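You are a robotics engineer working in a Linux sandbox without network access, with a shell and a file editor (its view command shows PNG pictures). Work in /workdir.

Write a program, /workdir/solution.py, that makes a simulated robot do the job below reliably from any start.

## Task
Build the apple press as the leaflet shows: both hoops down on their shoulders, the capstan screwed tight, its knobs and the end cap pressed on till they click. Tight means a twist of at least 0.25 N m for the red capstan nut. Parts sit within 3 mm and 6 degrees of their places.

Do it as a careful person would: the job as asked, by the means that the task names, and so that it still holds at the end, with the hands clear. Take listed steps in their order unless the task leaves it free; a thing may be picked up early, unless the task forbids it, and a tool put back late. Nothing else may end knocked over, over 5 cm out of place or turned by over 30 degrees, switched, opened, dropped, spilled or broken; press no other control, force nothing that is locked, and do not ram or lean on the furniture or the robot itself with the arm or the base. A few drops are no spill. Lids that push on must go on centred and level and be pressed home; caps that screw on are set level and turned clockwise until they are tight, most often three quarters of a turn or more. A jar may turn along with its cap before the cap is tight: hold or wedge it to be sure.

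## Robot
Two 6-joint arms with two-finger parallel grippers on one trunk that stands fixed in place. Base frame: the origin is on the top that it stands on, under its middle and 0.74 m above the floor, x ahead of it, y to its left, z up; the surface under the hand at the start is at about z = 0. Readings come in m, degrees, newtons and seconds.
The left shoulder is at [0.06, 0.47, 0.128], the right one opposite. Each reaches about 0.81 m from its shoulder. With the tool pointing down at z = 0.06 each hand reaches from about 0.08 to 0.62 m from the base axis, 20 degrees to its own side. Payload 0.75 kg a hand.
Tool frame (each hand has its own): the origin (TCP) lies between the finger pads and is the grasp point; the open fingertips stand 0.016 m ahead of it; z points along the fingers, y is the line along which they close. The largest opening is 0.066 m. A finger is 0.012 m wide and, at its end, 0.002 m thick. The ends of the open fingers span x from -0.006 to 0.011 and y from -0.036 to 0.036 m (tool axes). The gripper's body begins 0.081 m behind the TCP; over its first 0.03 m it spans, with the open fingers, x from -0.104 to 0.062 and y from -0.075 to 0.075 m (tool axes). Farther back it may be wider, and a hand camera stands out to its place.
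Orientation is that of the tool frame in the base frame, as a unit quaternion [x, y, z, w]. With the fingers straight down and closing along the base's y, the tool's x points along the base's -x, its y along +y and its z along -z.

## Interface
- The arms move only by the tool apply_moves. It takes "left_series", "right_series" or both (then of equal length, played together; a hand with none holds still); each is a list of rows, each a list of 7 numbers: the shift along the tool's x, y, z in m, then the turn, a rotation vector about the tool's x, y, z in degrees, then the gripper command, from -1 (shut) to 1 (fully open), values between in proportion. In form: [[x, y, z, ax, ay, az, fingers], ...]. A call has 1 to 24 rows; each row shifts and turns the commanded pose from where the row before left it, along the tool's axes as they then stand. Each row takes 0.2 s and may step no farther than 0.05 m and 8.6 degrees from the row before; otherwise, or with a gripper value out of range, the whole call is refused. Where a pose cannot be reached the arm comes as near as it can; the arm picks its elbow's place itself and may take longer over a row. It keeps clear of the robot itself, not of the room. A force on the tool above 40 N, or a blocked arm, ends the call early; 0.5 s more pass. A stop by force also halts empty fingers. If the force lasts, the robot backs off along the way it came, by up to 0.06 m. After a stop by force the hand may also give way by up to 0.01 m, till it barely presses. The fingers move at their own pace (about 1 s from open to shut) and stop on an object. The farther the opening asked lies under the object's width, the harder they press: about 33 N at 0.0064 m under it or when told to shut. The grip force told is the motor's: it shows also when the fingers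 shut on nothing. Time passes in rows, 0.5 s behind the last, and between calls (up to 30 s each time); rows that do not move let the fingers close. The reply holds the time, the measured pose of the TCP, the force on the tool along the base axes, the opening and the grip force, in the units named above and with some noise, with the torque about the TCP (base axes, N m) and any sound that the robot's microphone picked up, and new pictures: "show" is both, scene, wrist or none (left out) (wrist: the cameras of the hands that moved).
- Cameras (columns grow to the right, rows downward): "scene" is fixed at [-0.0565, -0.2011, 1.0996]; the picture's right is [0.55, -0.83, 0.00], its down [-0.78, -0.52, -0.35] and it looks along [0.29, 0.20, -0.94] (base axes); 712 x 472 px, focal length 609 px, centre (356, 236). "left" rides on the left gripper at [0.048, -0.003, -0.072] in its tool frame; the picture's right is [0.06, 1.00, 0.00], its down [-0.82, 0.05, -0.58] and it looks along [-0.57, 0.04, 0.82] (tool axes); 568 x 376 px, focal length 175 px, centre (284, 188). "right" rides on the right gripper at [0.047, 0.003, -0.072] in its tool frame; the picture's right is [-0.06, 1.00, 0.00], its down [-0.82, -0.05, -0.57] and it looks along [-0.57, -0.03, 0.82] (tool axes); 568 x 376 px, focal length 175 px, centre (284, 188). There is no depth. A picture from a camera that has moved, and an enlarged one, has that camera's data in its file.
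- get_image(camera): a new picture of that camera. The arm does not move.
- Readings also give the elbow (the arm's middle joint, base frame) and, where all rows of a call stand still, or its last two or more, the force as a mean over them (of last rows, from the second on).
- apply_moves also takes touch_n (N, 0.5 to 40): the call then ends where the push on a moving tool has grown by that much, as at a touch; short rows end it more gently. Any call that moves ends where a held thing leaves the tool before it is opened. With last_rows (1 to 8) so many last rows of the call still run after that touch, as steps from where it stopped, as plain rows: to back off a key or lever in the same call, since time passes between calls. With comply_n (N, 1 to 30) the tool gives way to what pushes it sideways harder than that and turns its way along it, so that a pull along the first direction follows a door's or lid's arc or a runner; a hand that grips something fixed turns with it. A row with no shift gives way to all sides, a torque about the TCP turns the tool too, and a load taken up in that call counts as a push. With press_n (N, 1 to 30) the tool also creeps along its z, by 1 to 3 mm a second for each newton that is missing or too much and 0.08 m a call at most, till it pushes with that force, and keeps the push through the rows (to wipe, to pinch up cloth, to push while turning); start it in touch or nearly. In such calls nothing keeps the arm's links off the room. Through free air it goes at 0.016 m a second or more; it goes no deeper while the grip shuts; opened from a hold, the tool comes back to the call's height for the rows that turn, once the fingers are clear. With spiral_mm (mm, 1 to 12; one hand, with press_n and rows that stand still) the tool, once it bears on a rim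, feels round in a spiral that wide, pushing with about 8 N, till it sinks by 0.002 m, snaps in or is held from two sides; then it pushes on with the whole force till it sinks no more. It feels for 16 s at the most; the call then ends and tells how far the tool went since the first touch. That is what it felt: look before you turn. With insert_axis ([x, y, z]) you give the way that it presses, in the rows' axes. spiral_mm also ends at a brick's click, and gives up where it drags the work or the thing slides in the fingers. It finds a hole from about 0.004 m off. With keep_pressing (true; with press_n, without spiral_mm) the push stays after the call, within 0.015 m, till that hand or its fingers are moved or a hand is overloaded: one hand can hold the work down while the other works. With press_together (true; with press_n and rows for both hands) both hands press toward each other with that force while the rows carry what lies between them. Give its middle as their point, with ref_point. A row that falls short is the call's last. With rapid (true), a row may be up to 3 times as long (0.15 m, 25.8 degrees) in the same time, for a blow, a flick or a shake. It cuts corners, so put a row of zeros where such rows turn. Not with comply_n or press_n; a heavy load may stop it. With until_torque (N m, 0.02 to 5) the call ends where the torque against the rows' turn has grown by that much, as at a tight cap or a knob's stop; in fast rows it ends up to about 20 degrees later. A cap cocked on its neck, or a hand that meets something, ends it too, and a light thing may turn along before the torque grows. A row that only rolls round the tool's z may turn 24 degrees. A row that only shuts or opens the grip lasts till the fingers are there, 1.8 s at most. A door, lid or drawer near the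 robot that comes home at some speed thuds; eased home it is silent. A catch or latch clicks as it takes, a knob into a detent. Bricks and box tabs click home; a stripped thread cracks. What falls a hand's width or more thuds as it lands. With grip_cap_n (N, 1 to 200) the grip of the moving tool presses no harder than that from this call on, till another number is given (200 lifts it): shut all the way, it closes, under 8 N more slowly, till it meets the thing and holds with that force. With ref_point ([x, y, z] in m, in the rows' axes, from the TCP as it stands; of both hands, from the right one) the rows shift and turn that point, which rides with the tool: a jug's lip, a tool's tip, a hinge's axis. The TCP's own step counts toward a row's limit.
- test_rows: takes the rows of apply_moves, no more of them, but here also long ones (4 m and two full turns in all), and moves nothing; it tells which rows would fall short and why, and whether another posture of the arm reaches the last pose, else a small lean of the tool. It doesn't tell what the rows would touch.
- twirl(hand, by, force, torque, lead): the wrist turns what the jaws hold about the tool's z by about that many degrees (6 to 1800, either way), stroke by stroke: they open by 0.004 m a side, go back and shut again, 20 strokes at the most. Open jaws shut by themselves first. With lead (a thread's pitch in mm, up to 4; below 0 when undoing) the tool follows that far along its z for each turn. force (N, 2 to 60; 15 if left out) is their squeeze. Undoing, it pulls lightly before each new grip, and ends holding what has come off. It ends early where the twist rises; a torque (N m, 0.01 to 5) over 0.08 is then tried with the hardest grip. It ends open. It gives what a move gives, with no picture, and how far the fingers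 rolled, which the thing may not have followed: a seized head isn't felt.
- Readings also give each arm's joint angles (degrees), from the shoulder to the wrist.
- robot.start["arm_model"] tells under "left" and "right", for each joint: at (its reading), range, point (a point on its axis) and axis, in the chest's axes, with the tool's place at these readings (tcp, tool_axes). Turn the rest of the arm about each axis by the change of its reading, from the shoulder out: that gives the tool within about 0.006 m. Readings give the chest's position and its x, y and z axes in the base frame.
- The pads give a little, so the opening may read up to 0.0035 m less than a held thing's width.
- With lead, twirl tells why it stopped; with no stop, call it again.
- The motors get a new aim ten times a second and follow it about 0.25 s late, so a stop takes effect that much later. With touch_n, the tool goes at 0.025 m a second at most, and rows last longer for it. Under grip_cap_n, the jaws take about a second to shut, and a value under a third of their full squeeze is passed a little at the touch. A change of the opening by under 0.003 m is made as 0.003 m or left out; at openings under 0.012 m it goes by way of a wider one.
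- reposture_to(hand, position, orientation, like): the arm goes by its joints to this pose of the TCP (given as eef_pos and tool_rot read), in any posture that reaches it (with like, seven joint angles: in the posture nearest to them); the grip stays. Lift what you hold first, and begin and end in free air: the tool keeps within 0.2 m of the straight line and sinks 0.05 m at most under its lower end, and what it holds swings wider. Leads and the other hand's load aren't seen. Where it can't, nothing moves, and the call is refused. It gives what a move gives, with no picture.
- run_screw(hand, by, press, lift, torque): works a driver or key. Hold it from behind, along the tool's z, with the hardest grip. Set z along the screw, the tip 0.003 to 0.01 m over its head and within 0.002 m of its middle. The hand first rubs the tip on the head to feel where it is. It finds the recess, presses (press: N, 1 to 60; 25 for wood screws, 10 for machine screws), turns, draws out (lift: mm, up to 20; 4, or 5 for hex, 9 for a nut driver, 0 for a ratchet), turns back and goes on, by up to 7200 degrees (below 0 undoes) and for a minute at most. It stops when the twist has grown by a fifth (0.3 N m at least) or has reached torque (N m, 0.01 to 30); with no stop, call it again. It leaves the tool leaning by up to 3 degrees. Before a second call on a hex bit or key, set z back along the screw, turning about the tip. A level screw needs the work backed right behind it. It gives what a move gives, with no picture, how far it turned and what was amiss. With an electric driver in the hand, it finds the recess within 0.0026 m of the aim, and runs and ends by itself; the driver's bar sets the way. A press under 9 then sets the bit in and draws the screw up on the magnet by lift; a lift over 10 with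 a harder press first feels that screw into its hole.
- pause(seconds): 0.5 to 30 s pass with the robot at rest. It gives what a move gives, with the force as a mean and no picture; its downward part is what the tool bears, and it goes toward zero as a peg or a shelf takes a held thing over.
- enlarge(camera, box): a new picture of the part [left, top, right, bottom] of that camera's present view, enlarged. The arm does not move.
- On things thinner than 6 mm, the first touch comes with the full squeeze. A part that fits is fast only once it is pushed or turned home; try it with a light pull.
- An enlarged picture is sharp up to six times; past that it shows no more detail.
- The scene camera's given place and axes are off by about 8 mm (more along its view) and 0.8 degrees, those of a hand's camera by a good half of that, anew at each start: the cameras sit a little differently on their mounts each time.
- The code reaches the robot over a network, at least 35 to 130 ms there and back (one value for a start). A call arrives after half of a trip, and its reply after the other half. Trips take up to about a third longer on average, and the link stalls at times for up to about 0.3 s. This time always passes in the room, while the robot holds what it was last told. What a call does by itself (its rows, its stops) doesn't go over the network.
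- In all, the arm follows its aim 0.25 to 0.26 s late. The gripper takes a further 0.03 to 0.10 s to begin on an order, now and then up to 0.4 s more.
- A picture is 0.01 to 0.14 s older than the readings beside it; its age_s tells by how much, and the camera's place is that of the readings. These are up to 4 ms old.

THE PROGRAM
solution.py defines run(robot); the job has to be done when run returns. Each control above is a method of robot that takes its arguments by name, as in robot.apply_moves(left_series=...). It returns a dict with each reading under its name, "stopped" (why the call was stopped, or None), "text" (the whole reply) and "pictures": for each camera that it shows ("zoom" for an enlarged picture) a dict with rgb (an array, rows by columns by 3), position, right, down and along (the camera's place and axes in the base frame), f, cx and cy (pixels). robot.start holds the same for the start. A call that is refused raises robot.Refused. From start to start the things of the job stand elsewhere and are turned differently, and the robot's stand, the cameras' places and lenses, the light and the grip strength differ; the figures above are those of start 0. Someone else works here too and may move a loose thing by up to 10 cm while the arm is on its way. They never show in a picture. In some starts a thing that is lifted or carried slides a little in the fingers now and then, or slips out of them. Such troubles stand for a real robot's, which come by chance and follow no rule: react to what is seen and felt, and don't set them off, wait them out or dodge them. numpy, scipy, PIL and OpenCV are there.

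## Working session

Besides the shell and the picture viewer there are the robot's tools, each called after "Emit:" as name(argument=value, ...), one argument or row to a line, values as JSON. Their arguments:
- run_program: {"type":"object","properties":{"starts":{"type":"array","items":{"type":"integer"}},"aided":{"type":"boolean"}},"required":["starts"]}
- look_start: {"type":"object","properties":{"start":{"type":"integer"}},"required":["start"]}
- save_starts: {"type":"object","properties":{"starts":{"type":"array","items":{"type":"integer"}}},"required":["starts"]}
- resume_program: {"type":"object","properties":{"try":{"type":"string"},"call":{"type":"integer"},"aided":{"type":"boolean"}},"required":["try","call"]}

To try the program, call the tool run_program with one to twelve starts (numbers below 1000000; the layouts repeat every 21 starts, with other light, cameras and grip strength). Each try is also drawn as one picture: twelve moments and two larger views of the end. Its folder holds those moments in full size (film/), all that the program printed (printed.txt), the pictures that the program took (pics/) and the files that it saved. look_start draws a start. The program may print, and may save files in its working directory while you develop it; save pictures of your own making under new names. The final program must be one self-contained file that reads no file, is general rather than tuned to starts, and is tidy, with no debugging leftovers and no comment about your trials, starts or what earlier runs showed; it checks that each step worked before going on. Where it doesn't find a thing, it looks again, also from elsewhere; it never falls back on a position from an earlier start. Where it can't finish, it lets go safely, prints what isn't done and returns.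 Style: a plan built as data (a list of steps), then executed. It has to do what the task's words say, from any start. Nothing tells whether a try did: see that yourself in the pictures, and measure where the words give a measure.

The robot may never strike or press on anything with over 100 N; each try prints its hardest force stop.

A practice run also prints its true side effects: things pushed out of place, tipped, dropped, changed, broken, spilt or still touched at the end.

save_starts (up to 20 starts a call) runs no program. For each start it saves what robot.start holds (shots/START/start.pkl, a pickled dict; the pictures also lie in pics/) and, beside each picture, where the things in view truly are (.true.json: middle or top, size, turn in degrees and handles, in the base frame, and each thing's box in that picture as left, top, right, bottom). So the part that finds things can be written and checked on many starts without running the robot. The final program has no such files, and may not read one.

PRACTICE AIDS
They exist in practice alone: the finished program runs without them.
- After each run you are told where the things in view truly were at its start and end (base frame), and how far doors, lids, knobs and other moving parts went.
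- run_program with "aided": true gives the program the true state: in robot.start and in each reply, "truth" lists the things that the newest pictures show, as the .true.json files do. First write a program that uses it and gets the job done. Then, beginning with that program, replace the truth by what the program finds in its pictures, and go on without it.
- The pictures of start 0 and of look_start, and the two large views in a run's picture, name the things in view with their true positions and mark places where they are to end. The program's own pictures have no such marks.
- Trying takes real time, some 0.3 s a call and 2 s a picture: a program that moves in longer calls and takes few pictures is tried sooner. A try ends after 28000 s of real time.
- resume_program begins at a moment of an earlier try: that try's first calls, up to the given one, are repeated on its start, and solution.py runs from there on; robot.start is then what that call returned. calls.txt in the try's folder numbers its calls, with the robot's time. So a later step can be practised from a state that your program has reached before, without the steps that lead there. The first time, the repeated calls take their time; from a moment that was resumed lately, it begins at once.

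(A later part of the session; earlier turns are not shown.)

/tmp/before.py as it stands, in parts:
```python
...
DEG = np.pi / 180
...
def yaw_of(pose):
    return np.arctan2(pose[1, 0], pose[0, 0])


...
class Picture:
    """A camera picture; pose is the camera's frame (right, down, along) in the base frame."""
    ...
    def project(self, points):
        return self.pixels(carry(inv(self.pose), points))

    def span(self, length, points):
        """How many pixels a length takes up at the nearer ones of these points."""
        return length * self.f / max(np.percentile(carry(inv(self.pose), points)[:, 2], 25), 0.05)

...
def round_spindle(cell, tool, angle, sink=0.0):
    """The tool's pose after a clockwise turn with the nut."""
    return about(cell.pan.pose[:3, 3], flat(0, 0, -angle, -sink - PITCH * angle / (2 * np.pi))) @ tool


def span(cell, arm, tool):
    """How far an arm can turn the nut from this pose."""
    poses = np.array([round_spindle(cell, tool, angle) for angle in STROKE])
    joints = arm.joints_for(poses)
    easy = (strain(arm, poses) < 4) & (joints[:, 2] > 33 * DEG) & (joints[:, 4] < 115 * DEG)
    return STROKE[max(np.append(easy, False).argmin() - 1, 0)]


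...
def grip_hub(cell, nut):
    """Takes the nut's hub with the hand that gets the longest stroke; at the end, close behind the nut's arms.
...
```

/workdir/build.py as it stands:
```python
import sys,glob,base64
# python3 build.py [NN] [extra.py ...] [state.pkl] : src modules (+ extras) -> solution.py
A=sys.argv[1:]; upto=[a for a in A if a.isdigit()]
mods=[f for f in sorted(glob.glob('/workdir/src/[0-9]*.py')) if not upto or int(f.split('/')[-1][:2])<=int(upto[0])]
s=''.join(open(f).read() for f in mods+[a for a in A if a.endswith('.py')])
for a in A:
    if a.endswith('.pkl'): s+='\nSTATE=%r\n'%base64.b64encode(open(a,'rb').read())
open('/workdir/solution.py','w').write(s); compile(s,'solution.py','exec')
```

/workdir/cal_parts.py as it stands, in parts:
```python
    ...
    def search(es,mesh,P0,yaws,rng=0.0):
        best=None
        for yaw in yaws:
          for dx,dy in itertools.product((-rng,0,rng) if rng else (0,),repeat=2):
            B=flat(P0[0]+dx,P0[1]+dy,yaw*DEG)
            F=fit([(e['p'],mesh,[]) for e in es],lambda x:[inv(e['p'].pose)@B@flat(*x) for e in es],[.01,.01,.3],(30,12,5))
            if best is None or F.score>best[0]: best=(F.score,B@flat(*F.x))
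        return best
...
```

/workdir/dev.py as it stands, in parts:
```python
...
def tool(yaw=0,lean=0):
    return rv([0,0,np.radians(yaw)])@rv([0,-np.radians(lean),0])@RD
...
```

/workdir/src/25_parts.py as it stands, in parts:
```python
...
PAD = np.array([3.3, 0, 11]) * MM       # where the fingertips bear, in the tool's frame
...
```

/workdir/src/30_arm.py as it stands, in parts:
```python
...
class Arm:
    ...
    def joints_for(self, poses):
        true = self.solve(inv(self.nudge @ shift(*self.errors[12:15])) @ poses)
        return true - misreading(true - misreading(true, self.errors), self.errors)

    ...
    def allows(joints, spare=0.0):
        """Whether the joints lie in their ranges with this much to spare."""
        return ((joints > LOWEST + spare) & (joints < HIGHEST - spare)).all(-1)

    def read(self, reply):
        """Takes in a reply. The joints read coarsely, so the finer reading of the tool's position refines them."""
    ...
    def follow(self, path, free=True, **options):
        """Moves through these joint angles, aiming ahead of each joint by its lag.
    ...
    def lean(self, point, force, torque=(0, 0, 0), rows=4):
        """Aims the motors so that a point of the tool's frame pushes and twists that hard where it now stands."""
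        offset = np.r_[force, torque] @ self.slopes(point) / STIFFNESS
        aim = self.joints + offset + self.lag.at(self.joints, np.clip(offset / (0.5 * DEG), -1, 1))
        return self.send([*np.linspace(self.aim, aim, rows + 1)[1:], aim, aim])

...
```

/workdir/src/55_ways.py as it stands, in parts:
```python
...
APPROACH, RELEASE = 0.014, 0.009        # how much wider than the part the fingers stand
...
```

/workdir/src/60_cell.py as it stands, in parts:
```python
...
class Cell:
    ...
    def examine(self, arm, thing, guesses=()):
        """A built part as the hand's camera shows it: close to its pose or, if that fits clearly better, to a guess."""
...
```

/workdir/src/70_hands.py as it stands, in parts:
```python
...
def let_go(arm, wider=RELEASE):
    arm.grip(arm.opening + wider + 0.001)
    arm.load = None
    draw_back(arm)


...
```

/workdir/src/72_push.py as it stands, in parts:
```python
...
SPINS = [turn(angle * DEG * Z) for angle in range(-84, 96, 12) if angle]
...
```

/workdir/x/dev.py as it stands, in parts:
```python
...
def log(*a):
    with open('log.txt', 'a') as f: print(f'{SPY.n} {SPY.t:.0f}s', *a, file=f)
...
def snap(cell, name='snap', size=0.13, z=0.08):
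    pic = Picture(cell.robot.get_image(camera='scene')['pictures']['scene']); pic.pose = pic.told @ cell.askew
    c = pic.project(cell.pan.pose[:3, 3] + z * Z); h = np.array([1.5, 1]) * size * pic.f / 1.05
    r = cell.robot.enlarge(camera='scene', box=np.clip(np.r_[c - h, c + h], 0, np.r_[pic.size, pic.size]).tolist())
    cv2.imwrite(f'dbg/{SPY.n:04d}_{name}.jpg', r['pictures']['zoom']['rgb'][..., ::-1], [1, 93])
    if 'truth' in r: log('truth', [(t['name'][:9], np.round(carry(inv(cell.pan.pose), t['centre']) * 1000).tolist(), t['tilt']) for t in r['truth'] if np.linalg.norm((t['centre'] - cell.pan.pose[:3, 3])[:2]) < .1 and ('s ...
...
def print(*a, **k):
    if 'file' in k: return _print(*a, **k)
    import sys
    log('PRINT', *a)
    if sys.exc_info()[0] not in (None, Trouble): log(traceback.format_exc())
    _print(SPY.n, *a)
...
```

View /tmp/end.png

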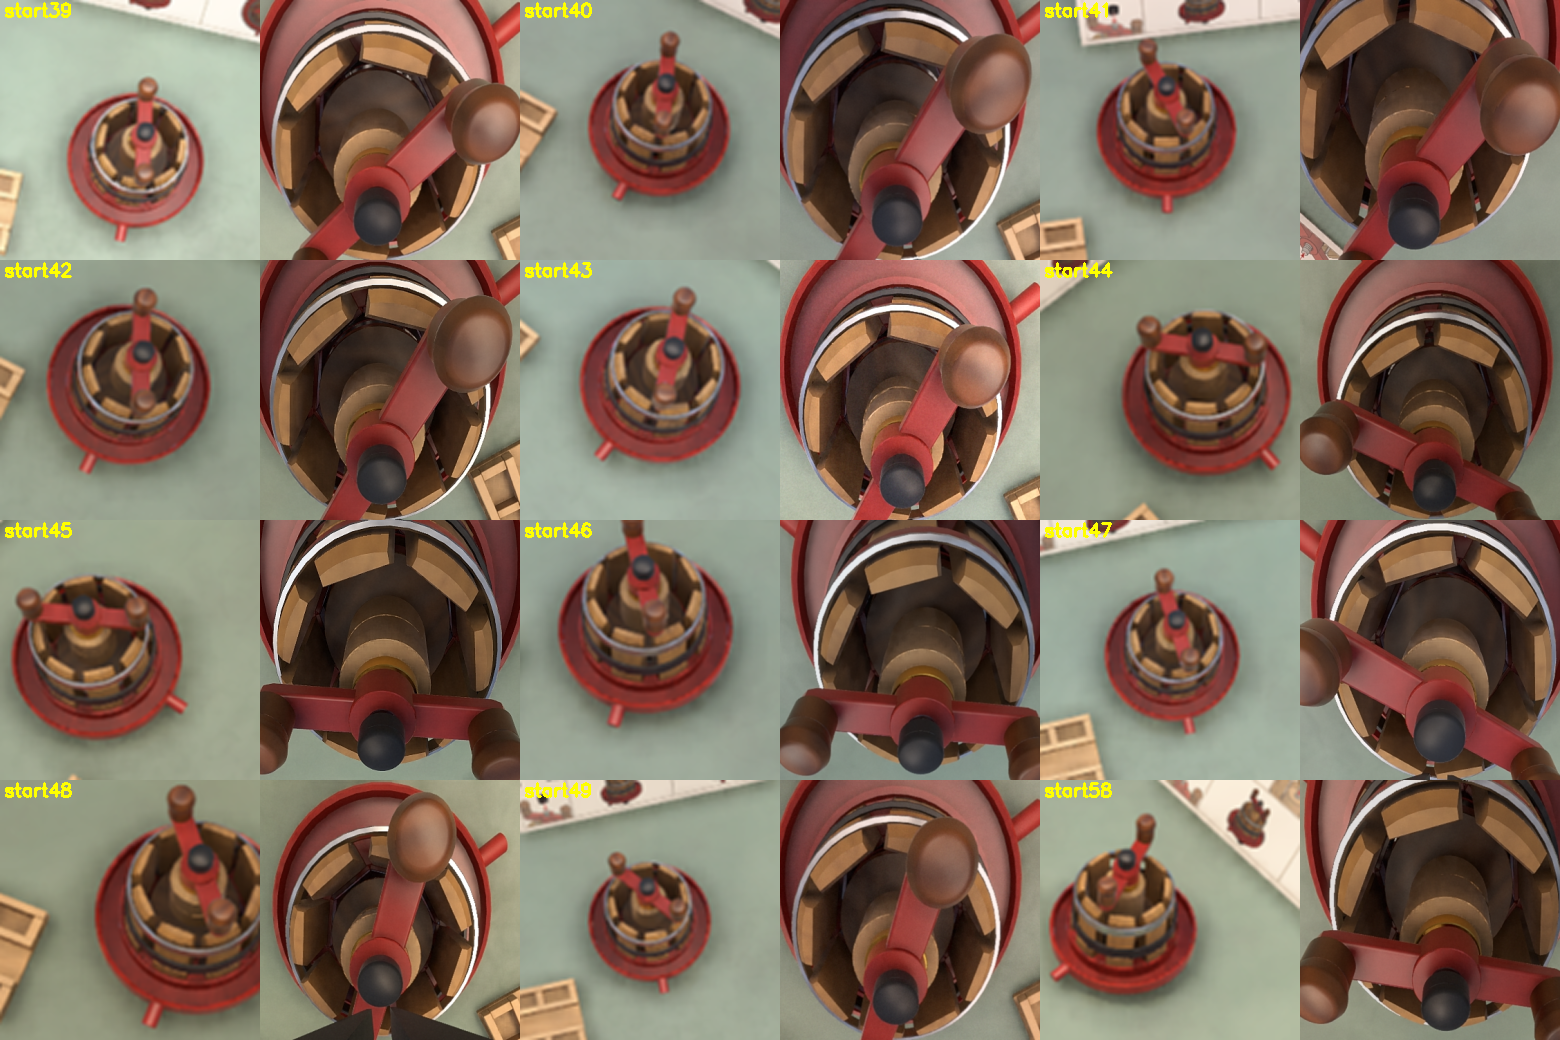

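```bash
cd /workdir; ls x; ls runs | grep -v "^03[2-6]\|^04[01]" | tr '\n' ' '; grep -l "until_torque" runs/0[12]*/log.txt runs/03[01]*/log.txt
```

```text
dev.py
e1.py
e10.py
e11.py
e12.py
e2.py
e3.py
e4.py
e40.py
e41.py
e5.py
e6.py
e7.py
e8.py
e9.py
logdata.py
play.py
002_start1 003_start1 004_start0 005_start0 006_start0 007_start4 007_start6 007_start8 008_start8 009_start0 009_start5 010_start0 010_start5 011_start0 012_start1 012_start2 012_start5 013_start0 013_start5 014_start0 015_start0 016_start1 017_start0 017_start5 018_start0 019_start0 020_start0 020_start2 020_start3 020_start5 021_start0 021_start1 021_start2 021_start5 021_start6 021_start9 022_start0 023_start0 024_start0 025_start0 026_start0 027_start0 028_start0 029_start0 030_start0 031_start0 runs/026_start0/log.txt
```

```bash
cd /workdir; for r in 024 025 026 027 028; do echo == $r; sed -n '/^# ======================= development/,$p' runs/${r}_start0/solution.py | awk '/^def experiment/{c++} c>=2' | grep -v "^STATE" | head -50 | cut -c1-200; done 2>/dev/null | head -150
```

```text
== 024
== 025
== 026
== 027
== 028
```

```bash
cd /workdir; for r in 024 025 026 027 028 029; do echo == $r $(wc -l < runs/${r}_start0/log.txt) $(head -1 runs/${r}_start0/calls.txt); done; for f in x/e8.py x/e9.py x/e10.py x/e11.py x/e12.py x/e41.py; do echo "## $f"; cut -c1-220 $f | head -40; done
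```

```text
== 024 59 1 0.8 s reposture_to
== 025 66 1 0.8 s reposture_to
== 026 159 1 0.8 s reposture_to
== 027 103 1 0.8 s reposture_to
== 028 104 1 0.8 s reposture_to
== 029 273 1 0.8 s reposture_to
## x/e8.py

def note(p,tag): log(tag,p.offset()/MM,'tilt',rotvec(inv(p.place)@p.arm.tool()@p.arm.load.pose)/DEG,'drop',p.choice.drop,'grip at',carry(inv(p.place),p.arm.tool()[:3,3])/MM)
def see_capstan(cell,arm,cap):
    pic=cell.shoot(arm,np.vstack([carry(cell.pan.pose,PAN.mesh.points),carry(cap.pose,CAPSTAN.mesh.points)]),4); cell.sight(arm,pic,cell.pan,0.003)
    f=fit([(pic,CAPSTAN.mesh,pic.covers+cell.blockers(pic,cap.middle,cap))],lambda x:[inv(pic.pose)@cap.pose@twist(x)],[.001,.001,.004,.03,.03,.2],(40,20,8,3))
    cap.pose=cap.pose@twist(f.x); log('capstan',round(f.score,2),fmt(inv(cell.pan.pose)@cap.pose)); overlay('cap',pic,[(CAPSTAN.mesh,inv(pic.pose)@cap.pose,pic.covers)])
def experiment(cell):
    arm=cell.arms[1]; seat=Seat(cell.pan,np.array([shift(z=.163)@turn(a*DEG*Z) for a in range(0,360,15)]),0.009)
    p=Placing(cell,arm,seat); now=inv(cell.pan.pose)@arm.tool()@arm.load.pose; p.choice.pose=flat(0,0,yaw_of(now),.163); note(p,'start')
    for h in (-.004,-.008,-.012,-.016,-.02,-.024,-.028):
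        arm.move(p.tool_at(h),0.002,free=False); p.look(0.002,(0.3,1.5)); note(p,f'down {h}')
        if p.offset()[2]>h+.005: break
    base=p.choice.pose
    for a in (-20,-40,-60,-80,-100):
        p.choice.pose=base@turn(a*DEG*Z)
        try: arm.move(p.tool_at(h),0.002,free=False)
        except Trouble: break
        p.look(0.002,(0.3,1.5)); note(p,f'turn {a}')
    cap=Thing(CAPSTAN,arm.tool()@arm.load.pose); arm.move(p.tool_at(p.offset()[2]),0.002,free=False); arm.grip(.04); arm.load=None; arm.move(shift(-.005,-.025,.04)@arm.tool()); cell.built.append(cap); see_capstan(cell,ar
## x/e9.py

def see_capstan(cell,arm,cap):
    pic=cell.shoot(arm,np.vstack([carry(cell.pan.pose,PAN.mesh.points),carry(cap.pose,CAPSTAN.mesh.points)]),4); cell.sight(arm,pic,cell.pan,0.004)
    f=fit([(pic,CAPSTAN.mesh,pic.covers+cell.blockers(pic,cap.middle,cap))],lambda x:[inv(pic.pose)@cap.pose@twist(x)],[.001,.001,.003,.02,.02,.1],(30,14,6,3))
    cap.pose=cap.pose@twist(f.x); log('capstan',round(f.score,2),fmt(inv(cell.pan.pose)@cap.pose),'pan yaw',yaw_of(cell.pan.pose)/DEG); overlay('cap',pic,[(CAPSTAN.mesh,inv(pic.pose)@cap.pose,pic.covers)])
TURNS=np.arange(0,331,7.5)*DEG
def arc(cell,arm,tool):
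    poses=np.array([about(cell.pan.pose[:3,3],turn(-a*Z))@tool for a in TURNS])
    ok=np.r_[strain(arm,poses)<4,False]
    return poses[:ok.argmin()]
def best_stroke(cell,cap):
    best=(-1,)
    for arm in cell.arms:
        for g in grasps((0,0,13),31,(0,180,-20,20,160,200),np.arange(-40,41,10)*DEG):
            poses=arc(cell,arm,cap.pose@g.pose); v=len(poses)*7.5-40*g.penalty
            if len(poses)>2 and v>best[0]:
                j=arm.joints_for(backed(poses[0],np.linspace(0,HOVER,4)))
                if Space(cell.things()).gaps(arm,j,.045).min()>.002: best=v,arm,g,len(poses)
    return best[1:]
def experiment(cell):
    cap=cell.built[-1]
    for stroke in range(14):
        arm,g,n=best_stroke(cell,cap); log('stroke',arm.side,n,g.penalty)
        arm.fingers=.045; cell.travel(arm,arm.joints_for(cap.pose@g.pose@shift(z=-HOVER))); see_capstan(cell,arm,cap)
        pose=cap.pose@g.pose; settle(arm,pose@shift(z=-.6*HOVER),.0025,tries=2); creep(arm,pose); arm.grip(0)
        start=arm.tool(); poses=arc(cell,arm,start); poses=np.array([shift(z=-.003*min(1,k/3)-.003*k/48)@p for k,p in enumerate(poses)])
        stopped=arm.follow(arm.joints_for(poses[1:]),free=False,until_torque=.4)
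        move=arm.tool()@inv(start); log('turned',yaw_of(move)/DEG%360-360,'down',(arm.tool()-start)[2,3]/MM,stopped)
        cap.pose=about(cell.pan.pose[:3,3],flat(0,0,yaw_of(move),-.003*len(poses)/48))@cap.pose
        if stopped:
            save(cell,'stopped'); arm.send([arm.aim]*3); see_capstan(cell,arm,cap); break
        arm.grip(.045); arm.move(shift(z=.03)@arm.tool()@shift(z=-.005)) if arm.allows(arm.joints_for(shift(z=.03)@arm.tool())) else arm.move(shift(z=.02)@shift(*unit(arm.shoulder-arm.tool()[:3,3])*.005)@arm.tool())
## x/e10.py
def experiment(cell):
    arm=cell.arms[1]; cap=cell.built[-1]; arm.fingers=0; q0=arm.joints.copy(); y0=yaw_of(arm.tool())
    def look():
        pic=cell.shoot(arm,np.vstack([carry(cell.pan.pose,PAN.mesh.points),carry(cap.pose,CAPSTAN.mesh.points)]),4); cell.sight(arm,pic,cell.pan,0.002)
        fs=[(fit([(pic,CAPSTAN.mesh,pic.covers+cell.blockers(pic,cap.middle,cap))],lambda x:[inv(pic.pose)@cap.pose@turn(a*DEG*Z)@twist(x)],[.001,.001,.002,.02,.02,.1],(30,14,6,3)),a) for a in (-10,0,10,20)]
        f,a=max(fs,key=lambda p:p[0].score); cap.pose=cap.pose@turn(a*DEG*Z)@twist(f.x); overlay('cap',pic,[(CAPSTAN.mesh,inv(pic.pose)@cap.pose,pic.covers)])
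        return f'{f.score:.2f} cap {yaw_of(inv(cell.pan.pose)@cap.pose)/DEG:.1f} z {cap.pose[2,3]/MM:.1f} pan {yaw_of(cell.pan.pose)/DEG:.1f}'
    log('XX',look())
    for step,n in ((1.5,8),(-1.5,16),(1.5,16)):
        for k in range(n):
            a=arm.aim+np.r_[0,0,0,0,0,step*DEG]; arm.send([a,a,a])
            log('XX',f'aim {(arm.aim-q0)[5]/DEG:.1f} yaw {wrap(yaw_of(arm.tool())-y0)/DEG:.1f} Tz {arm.torque[2]:.2f}',look() if k%2 else '')
## x/e11.py
def note(p,tag): log(tag,p.offset()/MM,'tilt',rotvec(inv(p.place)@p.arm.tool()@p.arm.load.pose)/DEG,'drop',p.choice.drop,'grip at',carry(inv(p.place),p.arm.tool()[:3,3])/MM,'z',(inv(p.place)@p.arm.tool())[:3,2])
def experiment(cell):
    nut=cell.built[-1]
    nut.pose=cell.pan.pose@flat(0,0,yaw_of(inv(cell.pan.pose)@nut.pose),.137)
    for kind,seat in [(KNOB,Seat(nut,shift(x,0,.0159)@KNOB.twins,.0161)) for x in (.0521,-.0521)]+[(CAP,Seat(cell.pan,shift(z=.158)@CAP.twins,.014))]:
        arm=fetch(cell,kind,seat); save(cell,'has '+kind.name)
        p=Placing(cell,arm,seat); p.enter(); note(p,'entered')
        arm.move(p.tool_at(0),.002,free=False); note(p,f'down')
        let_go(arm); t=Thing(kind,p.place); cell.built.append(t); cell.examine(arm,t); save(cell,kind.name+' on')
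        log('click',push(cell,t,kind.height*Z,(8,12,16,20,24,28,32))); cell.examine(cell.arms[cell.arms[0].parked*1],t); save(cell,kind.name+' home')
    snap(cell)
## x/e12.py
def experiment(cell):
    arm=cell.arms[1]; nut=cell.built[-1]; arm.fingers=0; nut.pose=nut.pose@turn(8*DEG*Z)
    for stroke in range(2):
        start=arm.tool()
        for angle in np.arange(3,200,3)*DEG:
            joints=arm.joints_for(round_spindle(cell,start,angle,0.002))
            if not arm.allows(joints,-2*DEG): break
            s=arm.follow([joints]*3,free=False); log('XX',round(angle/DEG),f'{-yaw_of(arm.tool()@inv(start))/DEG%360:.1f} Tz {arm.torque[2]:.2f} Fz {arm.force[2]:.1f} o {arm.opening*1000:.1f}',s)
            if s or arm.torque[2]>2: break
        nut.pose=round_spindle(cell,nut.pose,-yaw_of(arm.tool()@inv(start))%(2*np.pi))
        arm.follow([arm.joints]*2,free=False); let_go(arm,APPROACH); cell.examine(arm,nut,.15); snap(cell)
        if stroke==0: arm=grip_hub(cell,nut)
## x/e41.py

def experiment(cell):
    try:
        clear_hands(cell)
        cell.take_stock(cell.survey())
        for step in PLAN[len(cell.built):]:
            perform(cell, step); save(cell, step.title + ' done')
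        print('BUILT')
    finally:
        clear_hands(cell)
```

```bash
cd /workdir; for r in 027 028 029 030 031; do echo == $r; grep -h "XX" runs/${r}_start0/log.txt | cut -d' ' -f4- | awk '{printf "%s | ", $0} NR%4==0{print ""}' | cut -c1-230 | head -34; echo; done
```

```text
== 027
0.53 cap 24.4 z 135.9 pan -0.1 | aim 1.6 yaw 0.4 Tz 0.08  | aim 3.1 yaw -0.5 Tz 0.52 0.54 cap 25.0 z 135.9 pan -0.1 | aim 4.6 yaw -1.0 Tz 0.87  | 
aim 6.1 yaw -3.5 Tz 0.36 0.53 cap 22.2 z 135.6 pan 0.0 | aim 7.6 yaw -5.0 Tz 0.34  | aim 9.1 yaw -5.8 Tz 0.83 0.54 cap 19.8 z 135.7 pan 0.1 | aim 10.6 yaw -6.3 Tz 1.33  | 
aim 12.1 yaw -7.6 Tz 1.45 0.53 cap 18.3 z 135.6 pan 0.2 | aim 10.6 yaw -7.8 Tz 0.67  | aim 9.1 yaw -7.8 Tz 0.16 0.52 cap 17.9 z 135.5 pan 0.1 | aim 7.6 yaw -6.9 Tz -0.31  | 
aim 6.1 yaw -6.2 Tz -0.63 0.53 cap 18.0 z 136.2 pan 0.1 | aim 4.6 yaw -4.3 Tz -0.56  | aim 3.1 yaw -3.0 Tz -0.55 0.54 cap 17.6 z 138.3 pan 0.5 | aim 1.6 yaw -1.3 Tz -0.50  | 
aim 0.1 yaw 0.3 Tz -0.46 0.52 cap 17.6 z 138.7 pan 0.5 | aim -1.4 yaw 1.9 Tz -0.44  | aim -2.9 yaw 3.4 Tz -0.40 0.55 cap 17.7 z 138.7 pan 0.5 | aim -4.4 yaw 5.0 Tz -0.43  | 
aim -5.9 yaw 6.5 Tz -0.36 0.56 cap 17.9 z 138.9 pan 0.5 | aim -7.4 yaw 8.3 Tz -0.35  | aim -8.9 yaw 10.0 Tz -0.32 0.53 cap 18.2 z 138.8 pan 0.5 | aim -10.4 yaw 11.2 Tz -0.27  | 
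aim -11.9 yaw 12.6 Tz -0.26 0.55 cap 18.0 z 139.2 pan 0.5 | aim -10.4 yaw 12.7 Tz 0.20  | aim -8.9 yaw 11.4 Tz 0.32 0.52 cap 17.9 z 140.1 pan 0.5 | aim -7.4 yaw 10.2 Tz 0.36  | 
aim -5.9 yaw 8.7 Tz 0.30 0.54 cap 18.2 z 139.0 pan 0.5 | aim -4.4 yaw 7.0 Tz 0.27  | aim -2.9 yaw 5.2 Tz 0.21 0.56 cap 18.1 z 138.9 pan 0.5 | aim -1.4 yaw 3.9 Tz 0.16  | 
aim 0.1 yaw 2.3 Tz 0.11 0.54 cap 18.1 z 138.7 pan 0.5 | aim 1.6 yaw 0.7 Tz 0.14  | aim 3.1 yaw -1.1 Tz 0.13 0.52 cap 18.1 z 138.8 pan 0.5 | aim 4.6 yaw -2.3 Tz 0.08  | 
aim 6.1 yaw -4.3 Tz 0.03 0.52 cap 18.3 z 138.5 pan 0.5 | aim 7.6 yaw -5.1 Tz 0.20  | aim 9.1 yaw -6.2 Tz 0.55 0.51 cap 18.1 z 138.2 pan 0.5 | aim 10.6 yaw -6.8 Tz 1.15  | 
aim 12.1 yaw -7.5 Tz 1.40 0.50 cap 17.5 z 137.9 pan 0.5 | 

== 028

== 029
3 0.8 Tz 0.34 Fz 3.9 o 30.4 None | 6 4.0 Tz 0.39 Fz 7.7 o 30.4 None | 9 6.9 Tz 0.41 Fz 9.2 o 30.4 None | 12 9.7 Tz 0.43 Fz 7.8 o 30.4 None | 
15 12.4 Tz 0.58 Fz 4.4 o 30.4 None | 18 15.7 Tz 0.47 Fz 4.6 o 30.4 None | 21 18.1 Tz 0.88 Fz 1.5 o 30.4 None | 24 21.7 Tz 0.48 Fz 2.8 o 30.7 None | 
27 24.7 Tz 0.53 Fz 8.2 o 30.7 None | 30 27.7 Tz 0.53 Fz 7.3 o 30.7 None | 33 29.9 Tz 0.98 Fz 1.5 o 30.7 None | 36 33.3 Tz 0.59 Fz 4.1 o 30.7 None | 
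39 36.6 Tz 0.57 Fz 4.2 o 30.7 None | 42 39.8 Tz 0.61 Fz 10.9 o 30.7 None | 45 42.6 Tz 0.63 Fz 8.0 o 30.7 None | 48 45.2 Tz 0.66 Fz 7.2 o 30.7 None | 
51 48.3 Tz 0.67 Fz 5.9 o 30.7 None | 54 51.3 Tz 0.67 Fz 1.7 o 30.7 None | 57 54.3 Tz 0.69 Fz 0.1 o 30.7 None | 60 57.6 Tz 0.67 Fz 1.1 o 30.7 None | 
63 60.3 Tz 0.69 Fz 5.1 o 30.7 None | 66 63.3 Tz 0.71 Fz 8.9 o 30.7 None | 69 66.2 Tz 0.75 Fz 8.3 o 30.7 None | 72 69.3 Tz 0.81 Fz 4.8 o 30.7 None | 
75 71.9 Tz 0.74 Fz 8.1 o 30.7 None | 78 75.3 Tz 0.81 Fz 10.6 o 30.7 None | 81 78.4 Tz 0.85 Fz 8.1 o 30.7 None | 84 81.0 Tz 0.87 Fz 5.8 o 30.7 None | 
87 82.4 Tz 1.80 Fz 8.1 o 30.7 None | 90 85.1 Tz 1.83 Fz 6.3 o 31.6 None | 93 90.0 Tz 0.90 Fz 6.0 o 31.3 None | 96 92.9 Tz 0.92 Fz 6.4 o 31.3 None | 
99 94.0 Tz 1.82 Fz 6.8 o 31.3 None | 3 2.5 Tz 0.29 Fz 5.8 o 31.6 None | 6 5.4 Tz 0.24 Fz 6.6 o 31.6 None | 9 8.7 Tz 0.17 Fz 4.1 o 31.3 None | 
12 11.8 Tz 0.12 Fz 0.3 o 31.0 None | 15 15.0 Tz 0.08 Fz 0.1 o 30.7 None | 18 17.9 Tz 0.02 Fz 9.4 o 30.2 None | 21 20.2 Tz 0.42 Fz 2.5 o 30.2 None | 
24 23.0 Tz 0.64 Fz -0.5 o 30.2 None | 27 25.9 Tz 0.56 Fz 2.0 o 30.7 None | 30 28.7 Tz 0.53 Fz -3.2 o 31.0 None | 33 31.7 Tz 0.56 Fz -5.3 o 31.0 None | 
36 34.8 Tz 0.50 Fz 1.3 o 31.3 None | 39 38.6 Tz 0.18 Fz 2.0 o 31.0 None | 42 41.3 Tz 0.30 Fz 2.2 o 30.4 None | 45 42.9 Tz 0.98 Fz 0.7 o 30.4 None | 
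48 45.4 Tz 1.21 Fz 3.0 o 31.3 None | 51 48.3 Tz 1.39 Fz 2.1 o 31.9 None | 54 51.6 Tz 1.33 Fz -0.3 o 32.8 None | 57 54.6 Tz 1.39 Fz 0.2 o 33.1 None | 
60 57.0 Tz 1.66 Fz 7.5 o 34.2 None | 63 60.0 Tz 1.68 Fz 1.6 o 34.8 None | 66 63.0 Tz 1.66 Fz 3.2 o 36.0 None | 69 66.2 Tz 1.53 Fz -0.8 o 36.8 None | 
72 69.4 Tz 1.58 Fz -1.1 o 36.8 None | 75 71.7 Tz 1.92 Fz 5.6 o 36.8 None | 78 74.6 Tz 1.89 Fz 3.6 o 38.6 None | 81 77.8 Tz 1.64 Fz 1.5 o 38.6 None | 
84 80.6 Tz 1.87 Fz 7.4 o 38.6 None | 87 83.2 Tz 1.90 Fz 5.5 o 38.9 None | 90 86.9 Tz 1.67 Fz 0.4 o 38.9 None | 93 89.7 Tz 1.65 Fz 4.0 o 38.9 None | 
96 92.1 Tz 1.82 Fz 5.4 o 38.9 None | 99 95.6 Tz 1.75 Fz 6.3 o 39.4 None | 102 98.5 Tz 1.75 Fz 3.9 o 39.7 None | 105 101.6 Tz 1.56 Fz 4.3 o 39.7 None | 
108 104.5 Tz 1.80 Fz 2.0 o 39.7 None | 111 107.3 Tz 1.67 Fz 3.2 o 39.7 None | 114 110.3 Tz 1.78 Fz 7.9 o 39.7 None | 117 112.6 Tz 1.96 Fz 3.9 o 40.0 None | 
120 116.7 Tz 1.54 Fz 4.3 o 39.7 None | 123 119.7 Tz 1.63 Fz 1.4 o 39.7 None | 126 122.3 Tz 1.84 Fz 8.5 o 39.7 None | 129 125.6 Tz 1.70 Fz 0.6 o 40.0 None | 
132 128.3 Tz 1.79 Fz 7.4 o 40.0 None | 135 130.8 Tz 1.89 Fz 3.9 o 40.3 None | 138 133.7 Tz 1.96 Fz 10.6 o 40.6 None | 141 137.2 Tz 1.81 Fz 3.0 o 40.6 None | 
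144 139.8 Tz 2.05 Fz 6.5 o 40.6 None | 

== 030

== 031
```

```bash
cd /workdir; sed -n '/TAKE.*capstan/,/capstan done/p' runs/040_start21/log.txt | grep -v "^[0-9]* [0-9]*s     miss" | cut -c1-210 | awk 'NR>20' | grep -n "examine\|until_torque\|insert\|feel_in" | tail -32; sed -n '/until_torque.*stop/,/capstan done/p' runs/040_start21/log.txt | cut -c1-250 | head -30
```

```text
9:560 966s feel_in True [-0.5  -0.48 14.57] tilt [0.07 0.23 0.13] drop 0.0 (0, 0, 0)
11:561 968s insert None [-1.22 -0.88  1.06] tilt [0.09 0.23 0.07] drop 0.0 (0, 0, 0)
15:564 971s examine capstan 0.56 moved [-1.6  -0.82  1.53][-0.04  0.87  0.26] at [ -0.09  -1.79 148.53][-0.5   0.77 60.26]
19:567 976s examine capstan 0.56 moved [-0.73 -0.21 -0.21][ 1.18  0.14 -0.29] at [ -0.18  -0.74 147.33][ 0.99  0.75 59.97]
26:574 991s   apply r n=18 {'until_torque': 0.35} p=[347.9 -21.6 169.1] F=[ -5.1 -10.2  -0.5] T=[ 0.24 -0.25  0.11] o=31.5 
33:580 1003s examine capstan 0.59 moved [-0.2  -1.04 -1.52][-0.82  1.1  -1.67] at [ -1.04  -0.21 145.32][ -0.07   1.46 -69.38]
37:584 1015s   apply r n=24 {'until_torque': 0.35} p=[346.7 -20.3 169.4] F=[ -6.9 -12.2  -0.2] T=[ 0.13 -0.23  0.12] o=31.4 
44:590 1027s examine capstan 0.60 moved [ 0.09  1.14 -0.77][ 0.77 -0.9  -0.5 ] at [ -1.05  -0.46 144.69][  1.4    0.24 117.33]
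51:597 1043s   apply r n=24 {'until_torque': 0.35} p=[346.1 -20.2 164. ] F=[ -6.4 -11.7  -0.2] T=[ 0.16 -0.01  0.13] o=31.5 
58:603 1055s examine capstan 0.59 moved [-0.19 -1.2  -0.76][-1.    1.09 -0.61] at [ -1.15  -0.38 143.57][ -0.29   1.53 -63.57]
62:607 1067s   apply r n=24 {'until_torque': 0.35} p=[347.3 -20.8 165.6] F=[ -7.2 -13.8   0.6] T=[ 0.13 -0.24  0.13] o=31.5 
69:613 1079s examine capstan 0.58 moved [-0.95  0.49  0.67][ 0.18  0.26 -1.34] at [ -0.02  -1.07 143.85][ -0.15   0.35 115.02]
76:620 1095s   apply r n=24 {'until_torque': 0.35} p=[344.7 -19.1 164.6] F=[ -4.1 -10.8   0.7] T=[ 0.09 -0.2   0.1 ] o=31.4 
83:626 1106s examine capstan 0.55 moved [ 0.77 -0.01  0.62][ 0.53  0.11 -0.53] at [  0.4   -0.65 143.2 ][  0.55  -0.16 -58.22]
88:631 1120s   apply r n=24 {'until_torque': 0.35} p=[347.1 -21.3 164.8] F=[ -5.3 -10.9   0. ] T=[0.11 0.08 0.11] o=30.2 
95:637 1131s examine capstan 0.51 moved [-1.52  0.03  1.18][-0.75  0.35  0.04] at [  0.93  -1.19 143.14][ -0.8   -0.66 129.08]
99:641 1143s   apply r n=24 {'until_torque': 0.35} p=[345.1 -18.9 165.3] F=[ -3.2 -10.1   0.4] T=[-0.17  0.03  0.11] o=30.1 
106:647 1155s examine capstan 0.52 moved [ 1.47 -0.33  0.78][ 0.27 -0.47 -0.26] at [  0.84  -1.24 142.31][  0.08  -0.55 -43.71]
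113:654 1171s   apply r n=24 {'until_torque': 0.35} p=[346.5 -20.  161.5] F=[ -7.7 -13.3  -0.1] T=[ 0.05 -0.1   0.12] o=30.2 
120:660 1183s examine capstan 0.50 moved [-1.37  0.09  0.29][-0.91  0.39 -0.25] at [  0.92  -1.02 141.22][ -0.89  -0.89 135.74]
126:666 1198s   apply r n=24 {'until_torque': 0.35} p=[346.1 -20.  164.4] F=[ -5.3 -11.6   1.3] T=[0.06 0.24 0.15] o=30.2 
133:672 1210s examine capstan 0.52 moved [ 1.43 -0.04  0.37][ 0.84 -0.22 -0.32] at [  1.    -1.03 140.53][  0.71  -0.53 -44.45]
138:677 1224s   apply r n=24 {'until_torque': 0.35} p=[346.6 -20.4 163.1] F=[ -7.1 -14.3   0.8] T=[ 0.24 -0.2   0.1 ] o=30.1 
145:683 1236s examine capstan 0.53 moved [-1.34  0.19  0.19][-0.44  0.38 -0.43] at [  0.82  -1.07 139.59][ -0.66  -0.34 134.87]
151:689 1251s   apply r n=24 {'until_torque': 0.35} p=[346.4 -20.3 161.9] F=[-6.2 -9.8  0.7] T=[ 0.21 -0.13  0.14] o=30.2 
158:695 1263s examine capstan 0.51 moved [ 1.42 -0.21  0.17][ 0.33 -0.42 -0.57] at [  0.86  -1.15 138.76][  0.15  -0.53 -45.66]
162:699 1275s   apply r n=24 {'until_torque': 0.35} p=[345.  -19.9 164.9] F=[-3.8 -8.3  1. ] T=[-0.01  0.16  0.09] o=30.2 
163:700 1278s   apply r n=11 {'until_torque': 0.35} p=[345.6 -19.3 164. ] F=[-4.9 -9.4  1.1] T=[-0.05  0.12  0.15] o=30.2 
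170:706 1289s examine capstan 0.61 moved [-0.43 -0.01 -0.39][-0.59  0.12 -0.06] at [  0.35  -0.25 137.43][ -0.4   -0.69 143.23]
176:712 1304s   apply r n=24 {'until_torque': 0.35} p=[348.3 -17.9 162.5] F=[-3.2 -7.5  1.3] T=[0.23 0.19 0.19] o=31.5 
177:713 1308s   apply r n=24 {'until_torque': 0.35} p=[347.1 -19.6 161.5] F=[-0.8  0.4  1.6] T=[ 0.23 -0.06  0.09] o=30.5 stopped in row 13 (right hand): the torque grew by the amount asked; the commanded pose is n
190:725 1322s examine capstan 0.56 moved [ 0.24 -0.75 -0.67][ 0.35  0.27 14.81] at [  0.36  -0.7  136.36][ 0.33  0.3  23.86]
713 1308s   apply r n=24 {'until_torque': 0.35} p=[347.1 -19.6 161.5] F=[-0.8  0.4  1.6] T=[ 0.23 -0.06  0.09] o=30.5 stopped in row 13 (right hand): the torque grew by the amount asked; the commanded pose is now the measured one
713 1308s     miss [-0.18 -0.04 -2.59] q [  0.01   9.6  -16.57  -0.29  15.4   50.56] at [61. 34. 53. -9. 88. 65.]
714 1309s   apply r n=3  p=[346.9 -19.7 161.3] F=[ 2.41  2.52 11.09] T=[-0.07  0.06  0.41] o=30.4 
714 1309s     miss [ 0.15  0.04 -1.81] q [-0.16  0.5  -0.57  0.39  0.56  0.96] at [61. 34. 54. -9. 88. 66.]
715 1310s   apply r n=3  p=[346.9 -19.7 161.3] F=[-2.66 -7.34  1.53] T=[ 0.19 -0.01  0.7 ] o=30.4 
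715 1310s     miss [ 0.12  0.02 -1.81] q [ 0.04  0.42 -0.39 -0.13  0.41  1.26] at [61. 34. 53. -9. 88. 67.]
716 1312s   apply r n=3  p=[346.9 -19.7 161.3] F=[-3.5  -9.28  1.71] T=[0.41 0.04 0.76] o=30.4 
716 1312s     miss [ 0.11 -0.02 -1.83] q [-0.05  0.49 -0.52  0.1   0.55  1.45] at [61. 34. 53. -9. 88. 68.]
717 1313s   apply r n=3  p=[346.9 -19.7 161.3] F=[-3.83 -9.36  0.58] T=[ 0.33 -0.01  0.82] o=30.5 
717 1313s     miss [ 0.04 -0.12 -1.88] q [-0.02  0.18  0.04  0.01  0.02  1.63] at [61. 35. 52. -9. 89. 70.]
718 1314s   apply r n=3  p=[346.8 -19.7 161.2] F=[ 0.61 -1.7   4.71] T=[-0.03  0.34  0.93] o=30.5 
718 1314s     miss [ 0.07 -0.16 -1.8 ] q [-0.05  0.4  -0.38  0.1   0.43  1.61] at [61. 35. 52. -9. 89. 71.]
719 1315s   apply r n=3  p=[346.8 -19.8 161.2] F=[-3.04 -8.12  0.58] T=[0.17 0.06 1.  ] o=30.5 
719 1315s     miss [ 0.04 -0.11 -1.82] q [-0.02  0.27 -0.13  0.03  0.19  1.79] at [61. 35. 51. -9. 90. 72.]
720 1316s   apply r n=3  p=[346.8 -19.8 161.2] F=[-1.39 -4.86  3.47] T=[-0.02  0.35  1.1 ] o=30.5 
720 1316s     miss [-0.01 -0.2  -1.84] q [-0.04  0.42 -0.39  0.07  0.47  2.17] at [ 61.  35.  51. -10.  90.  74.]
721 1318s   apply r n=4  p=[346.6 -19.8 161.2] F=[-3.07 -7.02  0.14] T=[ 0.42 -0.11  0.35] o=30.4 
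722 1319s   apply r n=1  p=[346.5 -20.2 162.8] F=[-3.04 -6.06 -2.54] T=[ 0.07 -0.01 -0.03] o=45.4 
723 1319s   repos r n=0  p=[346.2 -20.7 162.8] F=[-1.8 -2.6 -0.7] T=[ 0.03  0.   -0.04] o=45.4 
724 1322s   apply r n=9  p=[337.  -19.5 212.3] F=[-3.8 -7.4 -3.4] T=[ 0.03 -0.04 -0.05] o=45.4 
724 1322s     miss [ 1.29  1.04 -4.98] q [ 0.01  0.39  0.32 -0.22 -0.49 -0.08] at [ 62.  36.  39. -10. 101.  73.]
725 1322s sight pan 0.63 tool moved [-0.17 -0.06 -0.26] [-0.1   0.03 -0.06] thing [0.11 0.13] 0.5
725 1322s examine capstan 0.56 moved [ 0.24 -0.75 -0.67][ 0.35  0.27 14.81] at [  0.36  -0.7  136.36][ 0.33  0.3  23.86]
725 1322s ===== capstan done
```

```bash
cd /workdir; cat > st_turn.py <<'EOF'
import glob,re,sys,numpy as np
from scipy.spatial.transform import Rotation as R
def vec(s): return np.array(s.split(),float)
for d in sorted(sum([glob.glob(f'/workdir/runs/{r}_start*') for r in sys.argv[1:]],[])):
    L=open(d+'/log.txt').read().split('\n')
    ins=[i for i,l in enumerate(L) if 'TAKE' in l and 'capstan' in l]
    if not ins: continue
    ys=[];rows=0;tot=0;prev=None;zs=[];lag=None;steps=[]
    for l in L[ins[-1]:]:
        if 'capstan done' in l: break
        m=re.search(r'n=(\d+) \{.until_torque',l)
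        if m: rows+=int(m.group(1))
        m=re.search(r'examine capstan (\S+) moved \[([^\]]*)\]\[([^\]]*)\] at \[([^\]]*)\]\[([^\]]*)\]',l)
        if m and float(m.group(1))>.4:
            M=R.from_rotvec(np.radians(vec(m.group(5)))).as_matrix(); y=np.degrees(np.arctan2(M[1,0],M[0,0]))
            if prev is None: first=y
            elif rows: dy=(prev-y)%360; tot+=dy; steps.append(round(dy))
            else: tot+=(prev-y+90)%180-90
            prev=y; rows=0; zs.append(vec(m.group(4))[2]); lag=vec(m.group(3))[2]
    print(d[-11:],f'first {first:6.0f} last {prev:6.0f} total {tot:6.0f} lag {lag:5.1f} z {zs[0]:.1f} {zs[-1]:.1f}',steps)
EOF
python3 st_turn.py 036 040 032 033; grep -h "turned\|capstan 0" runs/02[56]_start0/log.txt | cut -c1-150
```

```text
/032_start1 first     60 last   -119 total    539 lag  -0.5 z 148.6 145.8 [321, 217]
032_start10 first     60 last     27 total   2193 lag  20.7 z 147.5 137.6 [187, 187, 180, 180, 179, 180, 180, 179, 180, 180, 196, 176, 7]
032_start11 first     60 last    -43 total    103 lag   1.9 z 147.8 146.6 [105]
/032_start2 first     76 last     28 total   2208 lag   8.9 z 146.7 136.7 [315, 301, 233, 322, 218, 321, 220, 275]
/032_start3 first     60 last     23 total   2198 lag  41.1 z 147.7 139.4 [96, 135, 171, 171, 180, 179, 180, 179, 178, 180, 179, 179, 173, 6]
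/032_start4 first     45 last   -162 total   2007 lag  -0.2 z 148.2 139.5 [165, 104, 157, 148, 166, 173, 172, 164, 90, 142, 173, 173, 172]
/032_start5 first     60 last     19 total   2201 lag  14.7 z 147.6 138.0 [293, 321, 217, 321, 218, 322, 215, 293]
/032_start6 first     75 last     31 total   2204 lag  54.8 z 148.5 136.9 [187, 320, 217, 320, 225, 311, 224, 315, 83]
/032_start9 first    -61 last    -11 total   1390 lag   2.0 z 147.4 140.2 [313, 226, 314, 225, 313]
/033_start0 first     60 last     25 total   2195 lag  18.3 z 147.7 137.1 [128, 181, 180, 181, 182, 181, 181, 181, 181, 225, 319, 75]
/033_start1 first    -75 last   -110 total   2195 lag  42.9 z 149.1 136.9 [308, 231, 309, 232, 319, 208, 195, 305, 88]
033_start11 first     60 last     24 total   2196 lag  19.4 z 147.5 137.3 [97, 141, 166, 157, 164, 90, 135, 173, 157, 163, 97, 157, 155, 152, 175, 15]
033_start12 first     60 last     23 total   2197 lag  32.9 z 148.5 137.0 [188, 320, 217, 320, 217, 320, 225, 319, 72]
033_start13 first     60 last     21 total   2200 lag  15.2 z 147.6 136.3 [285, 321, 217, 319, 217, 319, 224, 296]
033_start14 first     61 last     18 total   2203 lag  15.7 z 147.3 136.2 [292, 313, 225, 321, 217, 322, 216, 295]
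033_start15 first     60 last     25 total   2195 lag  15.4 z 147.5 136.9 [300, 312, 225, 321, 219, 321, 217, 280]
/033_start3 first   -120 last   -157 total   2196 lag  17.1 z 147.8 137.3 [96, 142, 173, 163, 173, 165, 168, 53, 181, 182, 180, 182, 178, 155, 5]
566 984s gauge capstan 0.59 [ 0.02 -0.01 -0.05][ 0.    0.04 -0.  ]
568 986s gauge capstan 0.60 [-0.09  0.04  0.14][-0.01 -0.16 -0.01]
570 987s gauge capstan 0.57 [ 0.08 -0.01 -0.08][-0.04  0.13  0.03]
572 989s gauge capstan 0.56 [-0.04 -0.01  0.15][-0.23  1.44  0.01]
574 990s gauge capstan 0.55 [0.03 0.   0.05][-0.23  1.77  0.11]
576 992s gauge capstan 0.47 [ 0.47 -0.04  0.18][ 0.01  0.79 -0.02]
578 994s gauge capstan 0.46 [ 0.32  0.02 -0.42][0.08 1.27 0.18]
580 996s gauge capstan 0.46 [ 0.22  0.   -0.24][ 0.1   1.29 -0.07]
582 998s gauge capstan 0.39 [-0.02 -0.02  0.07][ 0.03  0.96 -0.03]
584 1000s gauge capstan 0.43 [ 0.26 -0.04 -0.4 ][-0.04  0.87 -0.25]
586 1002s gauge capstan 0.42 [ 0.05 -0.03 -0.32][ 0.12  0.77 -0.17]
590 1007s capstan 0.51 [ -0.83   0.68 147.9 ][  0.82   0.72 -40.1 ]
595 1016s capstan 0.55 [ -0.79   0.05 145.79][ -0.28   0.48 -40.52] pan yaw -0.1976170210862307
601 1031s turned -262.21991295279474 down -1.5090994687835535 None
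607 1047s capstan 0.53 [ -0.26  -0.23 145.22][ 0.08 -0.53 56.93] pan yaw -0.11180951071655179
612 1062s turned -322.3568223209416 down -2.368509797774143 None
617 1074s capstan 0.58 [ -0.4    0.28 143.54][-0.06  0.49 96.08] pan yaw -0.1869290501564273
623 1088s turned -217.2946892794502 down -1.2625287306229915 None
628 1102s capstan 0.49 [ -0.42  -0.14 142.28][   0.36    0.25 -121.4 ] pan yaw -0.10322678667758572
634 1119s turned -321.9808415554415 down -2.4557363261595855 None
639 1131s capstan 0.55 [ -0.2    0.23 141.25][ -0.79  -0.48 -81.32] pan yaw -0.1745813133639222
645 1145s turned -217.19667453442344 down -1.9705102199114588 None
651 1162s capstan 0.47 [ -0.16   0.01 140.47][ 0.43 -1.07 60.64] pan yaw -0.04130215006140183
657 1178s turned -322.1827826299394 down -2.9656374788612214 None
662 1191s capstan 0.53 [ -0.37   0.3  138.65][ -0.2    0.52 101.51] pan yaw -0.15442810042233207
668 1205s turned -224.5512046836406 down -2.289535443300877 None
674 1222s capstan 0.51 [ -0.39   0.   137.3 ][   0.82    0.45 -123.76] pan yaw -0.008987411137840578
678 1234s turned -224.2567960803801 down -1.1684294053774802 stopped in row 7 (right hand): the torque grew by the amount asked; the commanded pose is
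680 1235s capstan 0.24 [ -0.03  -0.31 136.47][-0.57 -0.24 21.36] pan yaw 0.08759716900491803Traceback (most recent call last):
  File "/workdir/st_turn.py", line 20, in <module>
    print(d[-11:],f'first {first:6.0f} last {prev:6.0f} total {tot:6.0f} lag {lag:5.1f} z {zs[0]:.1f} {zs[-1]:.1f}',steps)
                                            ^^^^^^^^^^^
TypeError: unsupported format string passed to NoneType.__format__
```

```bash
cd /workdir; sed -i 's/^    print(d\[-11:\]/    if prev is not None: print(d[-11:]/' st_turn.py; python3 st_turn.py 036 040 | cut -c1-85; grep -h "examine" runs/029_start0/log.txt | cut -c1-150; ls runs/026_start0/*.pkl runs/025_start0/*.pkl
```

```text
036_start16 first     61 last     22 total   2198 lag  14.8 z 147.6 136.9 [98, 143, 1
036_start17 first     60 last     23 total   2197 lag  31.6 z 148.4 137.6 [310, 233, 
036_start18 first     45 last     10 total   2195 lag  13.3 z 148.1 136.8 [313, 217, 
036_start19 first     60 last     26 total   2194 lag  14.4 z 148.0 136.3 [308, 232, 
036_start20 first     60 last     24 total   2196 lag  13.7 z 147.8 137.7 [98, 143, 1
036_start23 first     75 last     35 total   2200 lag  16.9 z 146.9 136.4 [315, 314, 
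036_start25 first     60 last     22 total   2198 lag  53.3 z 147.7 137.5 [98, 142, 1
036_start27 first     75 last     39 total   2196 lag  57.3 z 148.0 137.6 [327, 217, 
036_start32 first     60 last     23 total   2197 lag  12.2 z 147.6 136.6 [98, 142, 1
036_start34 first     60 last     22 total   2198 lag  15.8 z 147.3 137.2 [186, 194, 
036_start36 first     60 last     10 total   2211 lag  54.7 z 147.5 136.8 [292, 321, 
040_start21 first     60 last     24 total   2196 lag  14.8 z 148.5 136.4 [129, 173, 
040_start22 first     45 last     15 total   2190 lag   7.2 z 147.8 136.3 [306, 225, 
040_start24 first     61 last     24 total   2196 lag  42.4 z 147.9 137.4 [98, 142, 1
040_start26 first     61 last     24 total   2197 lag  15.5 z 148.0 137.0 [293, 321, 
040_start28 first     75 last     40 total   2195 lag  12.4 z 147.1 137.8 [143, 174, 
040_start29 first     75 last     37 total   2199 lag  11.8 z 148.6 137.1 [151, 173, 
040_start30 first    -60 last    -95 total   2194 lag  15.1 z 147.4 136.6 [314, 224, 
040_start31 first     61 last     23 total   2198 lag  14.4 z 146.6 137.2 [163, 45, 1
040_start33 first     60 last     25 total   2195 lag  31.4 z 147.8 136.8 [188, 321, 
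040_start35 first     60 last     24 total   2196 lag  13.0 z 147.4 137.0 [292, 322, 
040_start37 first     61 last    174 total   1687 lag   0.0 z 147.9 139.7 [91, 150, 1
040_start38 first     60 last     25 total   2195 lag  15.8 z 148.0 136.5 [322, 195, 
715 1280s examine capstan 0.56 moved [ 0.49 -0.68  1.89][-0.9  -0.81  7.81] at [ -0.59  -0.59 135.91][ -0.68   0.42 -64.27]
721 1290s examine capstan 0.59 moved [-0.82  0.18 -0.04][ 0.15 -0.06 -0.2 ] at [ -0.91  -0.02 135.87][ -0.58   0.28 -64.53]
777 1362s examine capstan 0.09 moved [0. 0. 0.][-0.  0.  0.] at [  0.68   0.6  135.09][ -0.08  -0.84 155.66]
runs/025_start0/state_0592.pkl
runs/026_start0/state_0678.pkl
```

```bash
cd /workdir
cat > x/e42.py <<'EOF'

def truth_yaws(cell):
    pic = Picture(cell.robot.start['pictures']['scene']) if False else None
    c = cell.where
    r = cell.robot.enlarge(camera='scene', box=[c[0] - 45, c[1] - 30, c[0] + 45, c[1] + 30])
    return [(t['name'][:11], t.get('yaw', t.get('turn'))) for t in r.get('truth', []) if 'pan' in t['name'] or 'capstan' in t['name']]
def experiment(cell):
    nut = cell.built[-1]
    pic = Picture(cell.robot.get_image(camera='scene')['pictures']['scene']); pic.pose = pic.told @ cell.askew
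    cell.where = pic.project(nut.middle).tolist()
    log('XX truth', [t for t in SPY.last.get('truth', []) if 'capstan' in t['name'] or 'pan' in t['name']])
    arm = grip_hub(cell, nut); start = arm.tool(); log('XX span', span(cell, arm, start) / DEG, truth_yaws(cell))
    angle, last, breaks, high = 0.0, 0, 0, 0
    for k in range(140):
        angle += (2 if last < 0.7 and not breaks else 0.75) * DEG
        joints = arm.joints_for(round_spindle(cell, start, angle, 0.002))
        if not arm.allows(joints, -2 * DEG): break
        s = arm.follow([joints] * 3, free=False); t = arm.torque[2]
        broke = last - t > 0.3 and last > 0.7; breaks += broke; high += t > 1.75
        log('XX', f'{angle / DEG:.1f} {-yaw_of(arm.tool() @ inv(start)) / DEG:.1f} Tz {t:.2f} o {arm.opening * 1000:.1f}', s or '', truth_yaws(cell) if broke or k % 5 == 0 else '')
        last = t
        if s or high > 4 or breaks > 8: break
    arm.lean(PAD, np.zeros(3), rows=2); let_go(arm, APPROACH); cell.examine(arm, nut, SPINS); log('XX', truth_yaws(cell)); snap(cell)
EOF
python3 build.py x/dev.py x/e42.py runs/040_start21/state_0725.pkl; grep -n "^72[3-7] " runs/040_start21/calls.txt; wc -l runs/040_start21/calls.txt; tail -3 runs/040_start21/log.txt | cut -c1-100; grep -n "1322\.\|1319\." runs/040_start21/calls.txt
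```

```text
723:723 1319.4 s reposture_to
724:724 1321.8 s apply_moves
725:725 1321.8 s enlarge
726:726 1329.8 s reposture_to
727:727 1335.2 s apply_moves
839 runs/040_start21/calls.txt
837 1526s   apply r n=23  p=[ 275.  -569.7  284.7] F=[ 0.5 -0.3  0.3] T=[-0.05 -0.04 -0.04] o=5.5 
837 1526s     miss [ 0.43 -0.75  1.18] q [-0.2   0.45 -0.59  0.1   0.57 -0.1 ] at [-25. -22. 102.  -
839 1526s cpu 204.313873373
723:723 1319.4 s reposture_to
```

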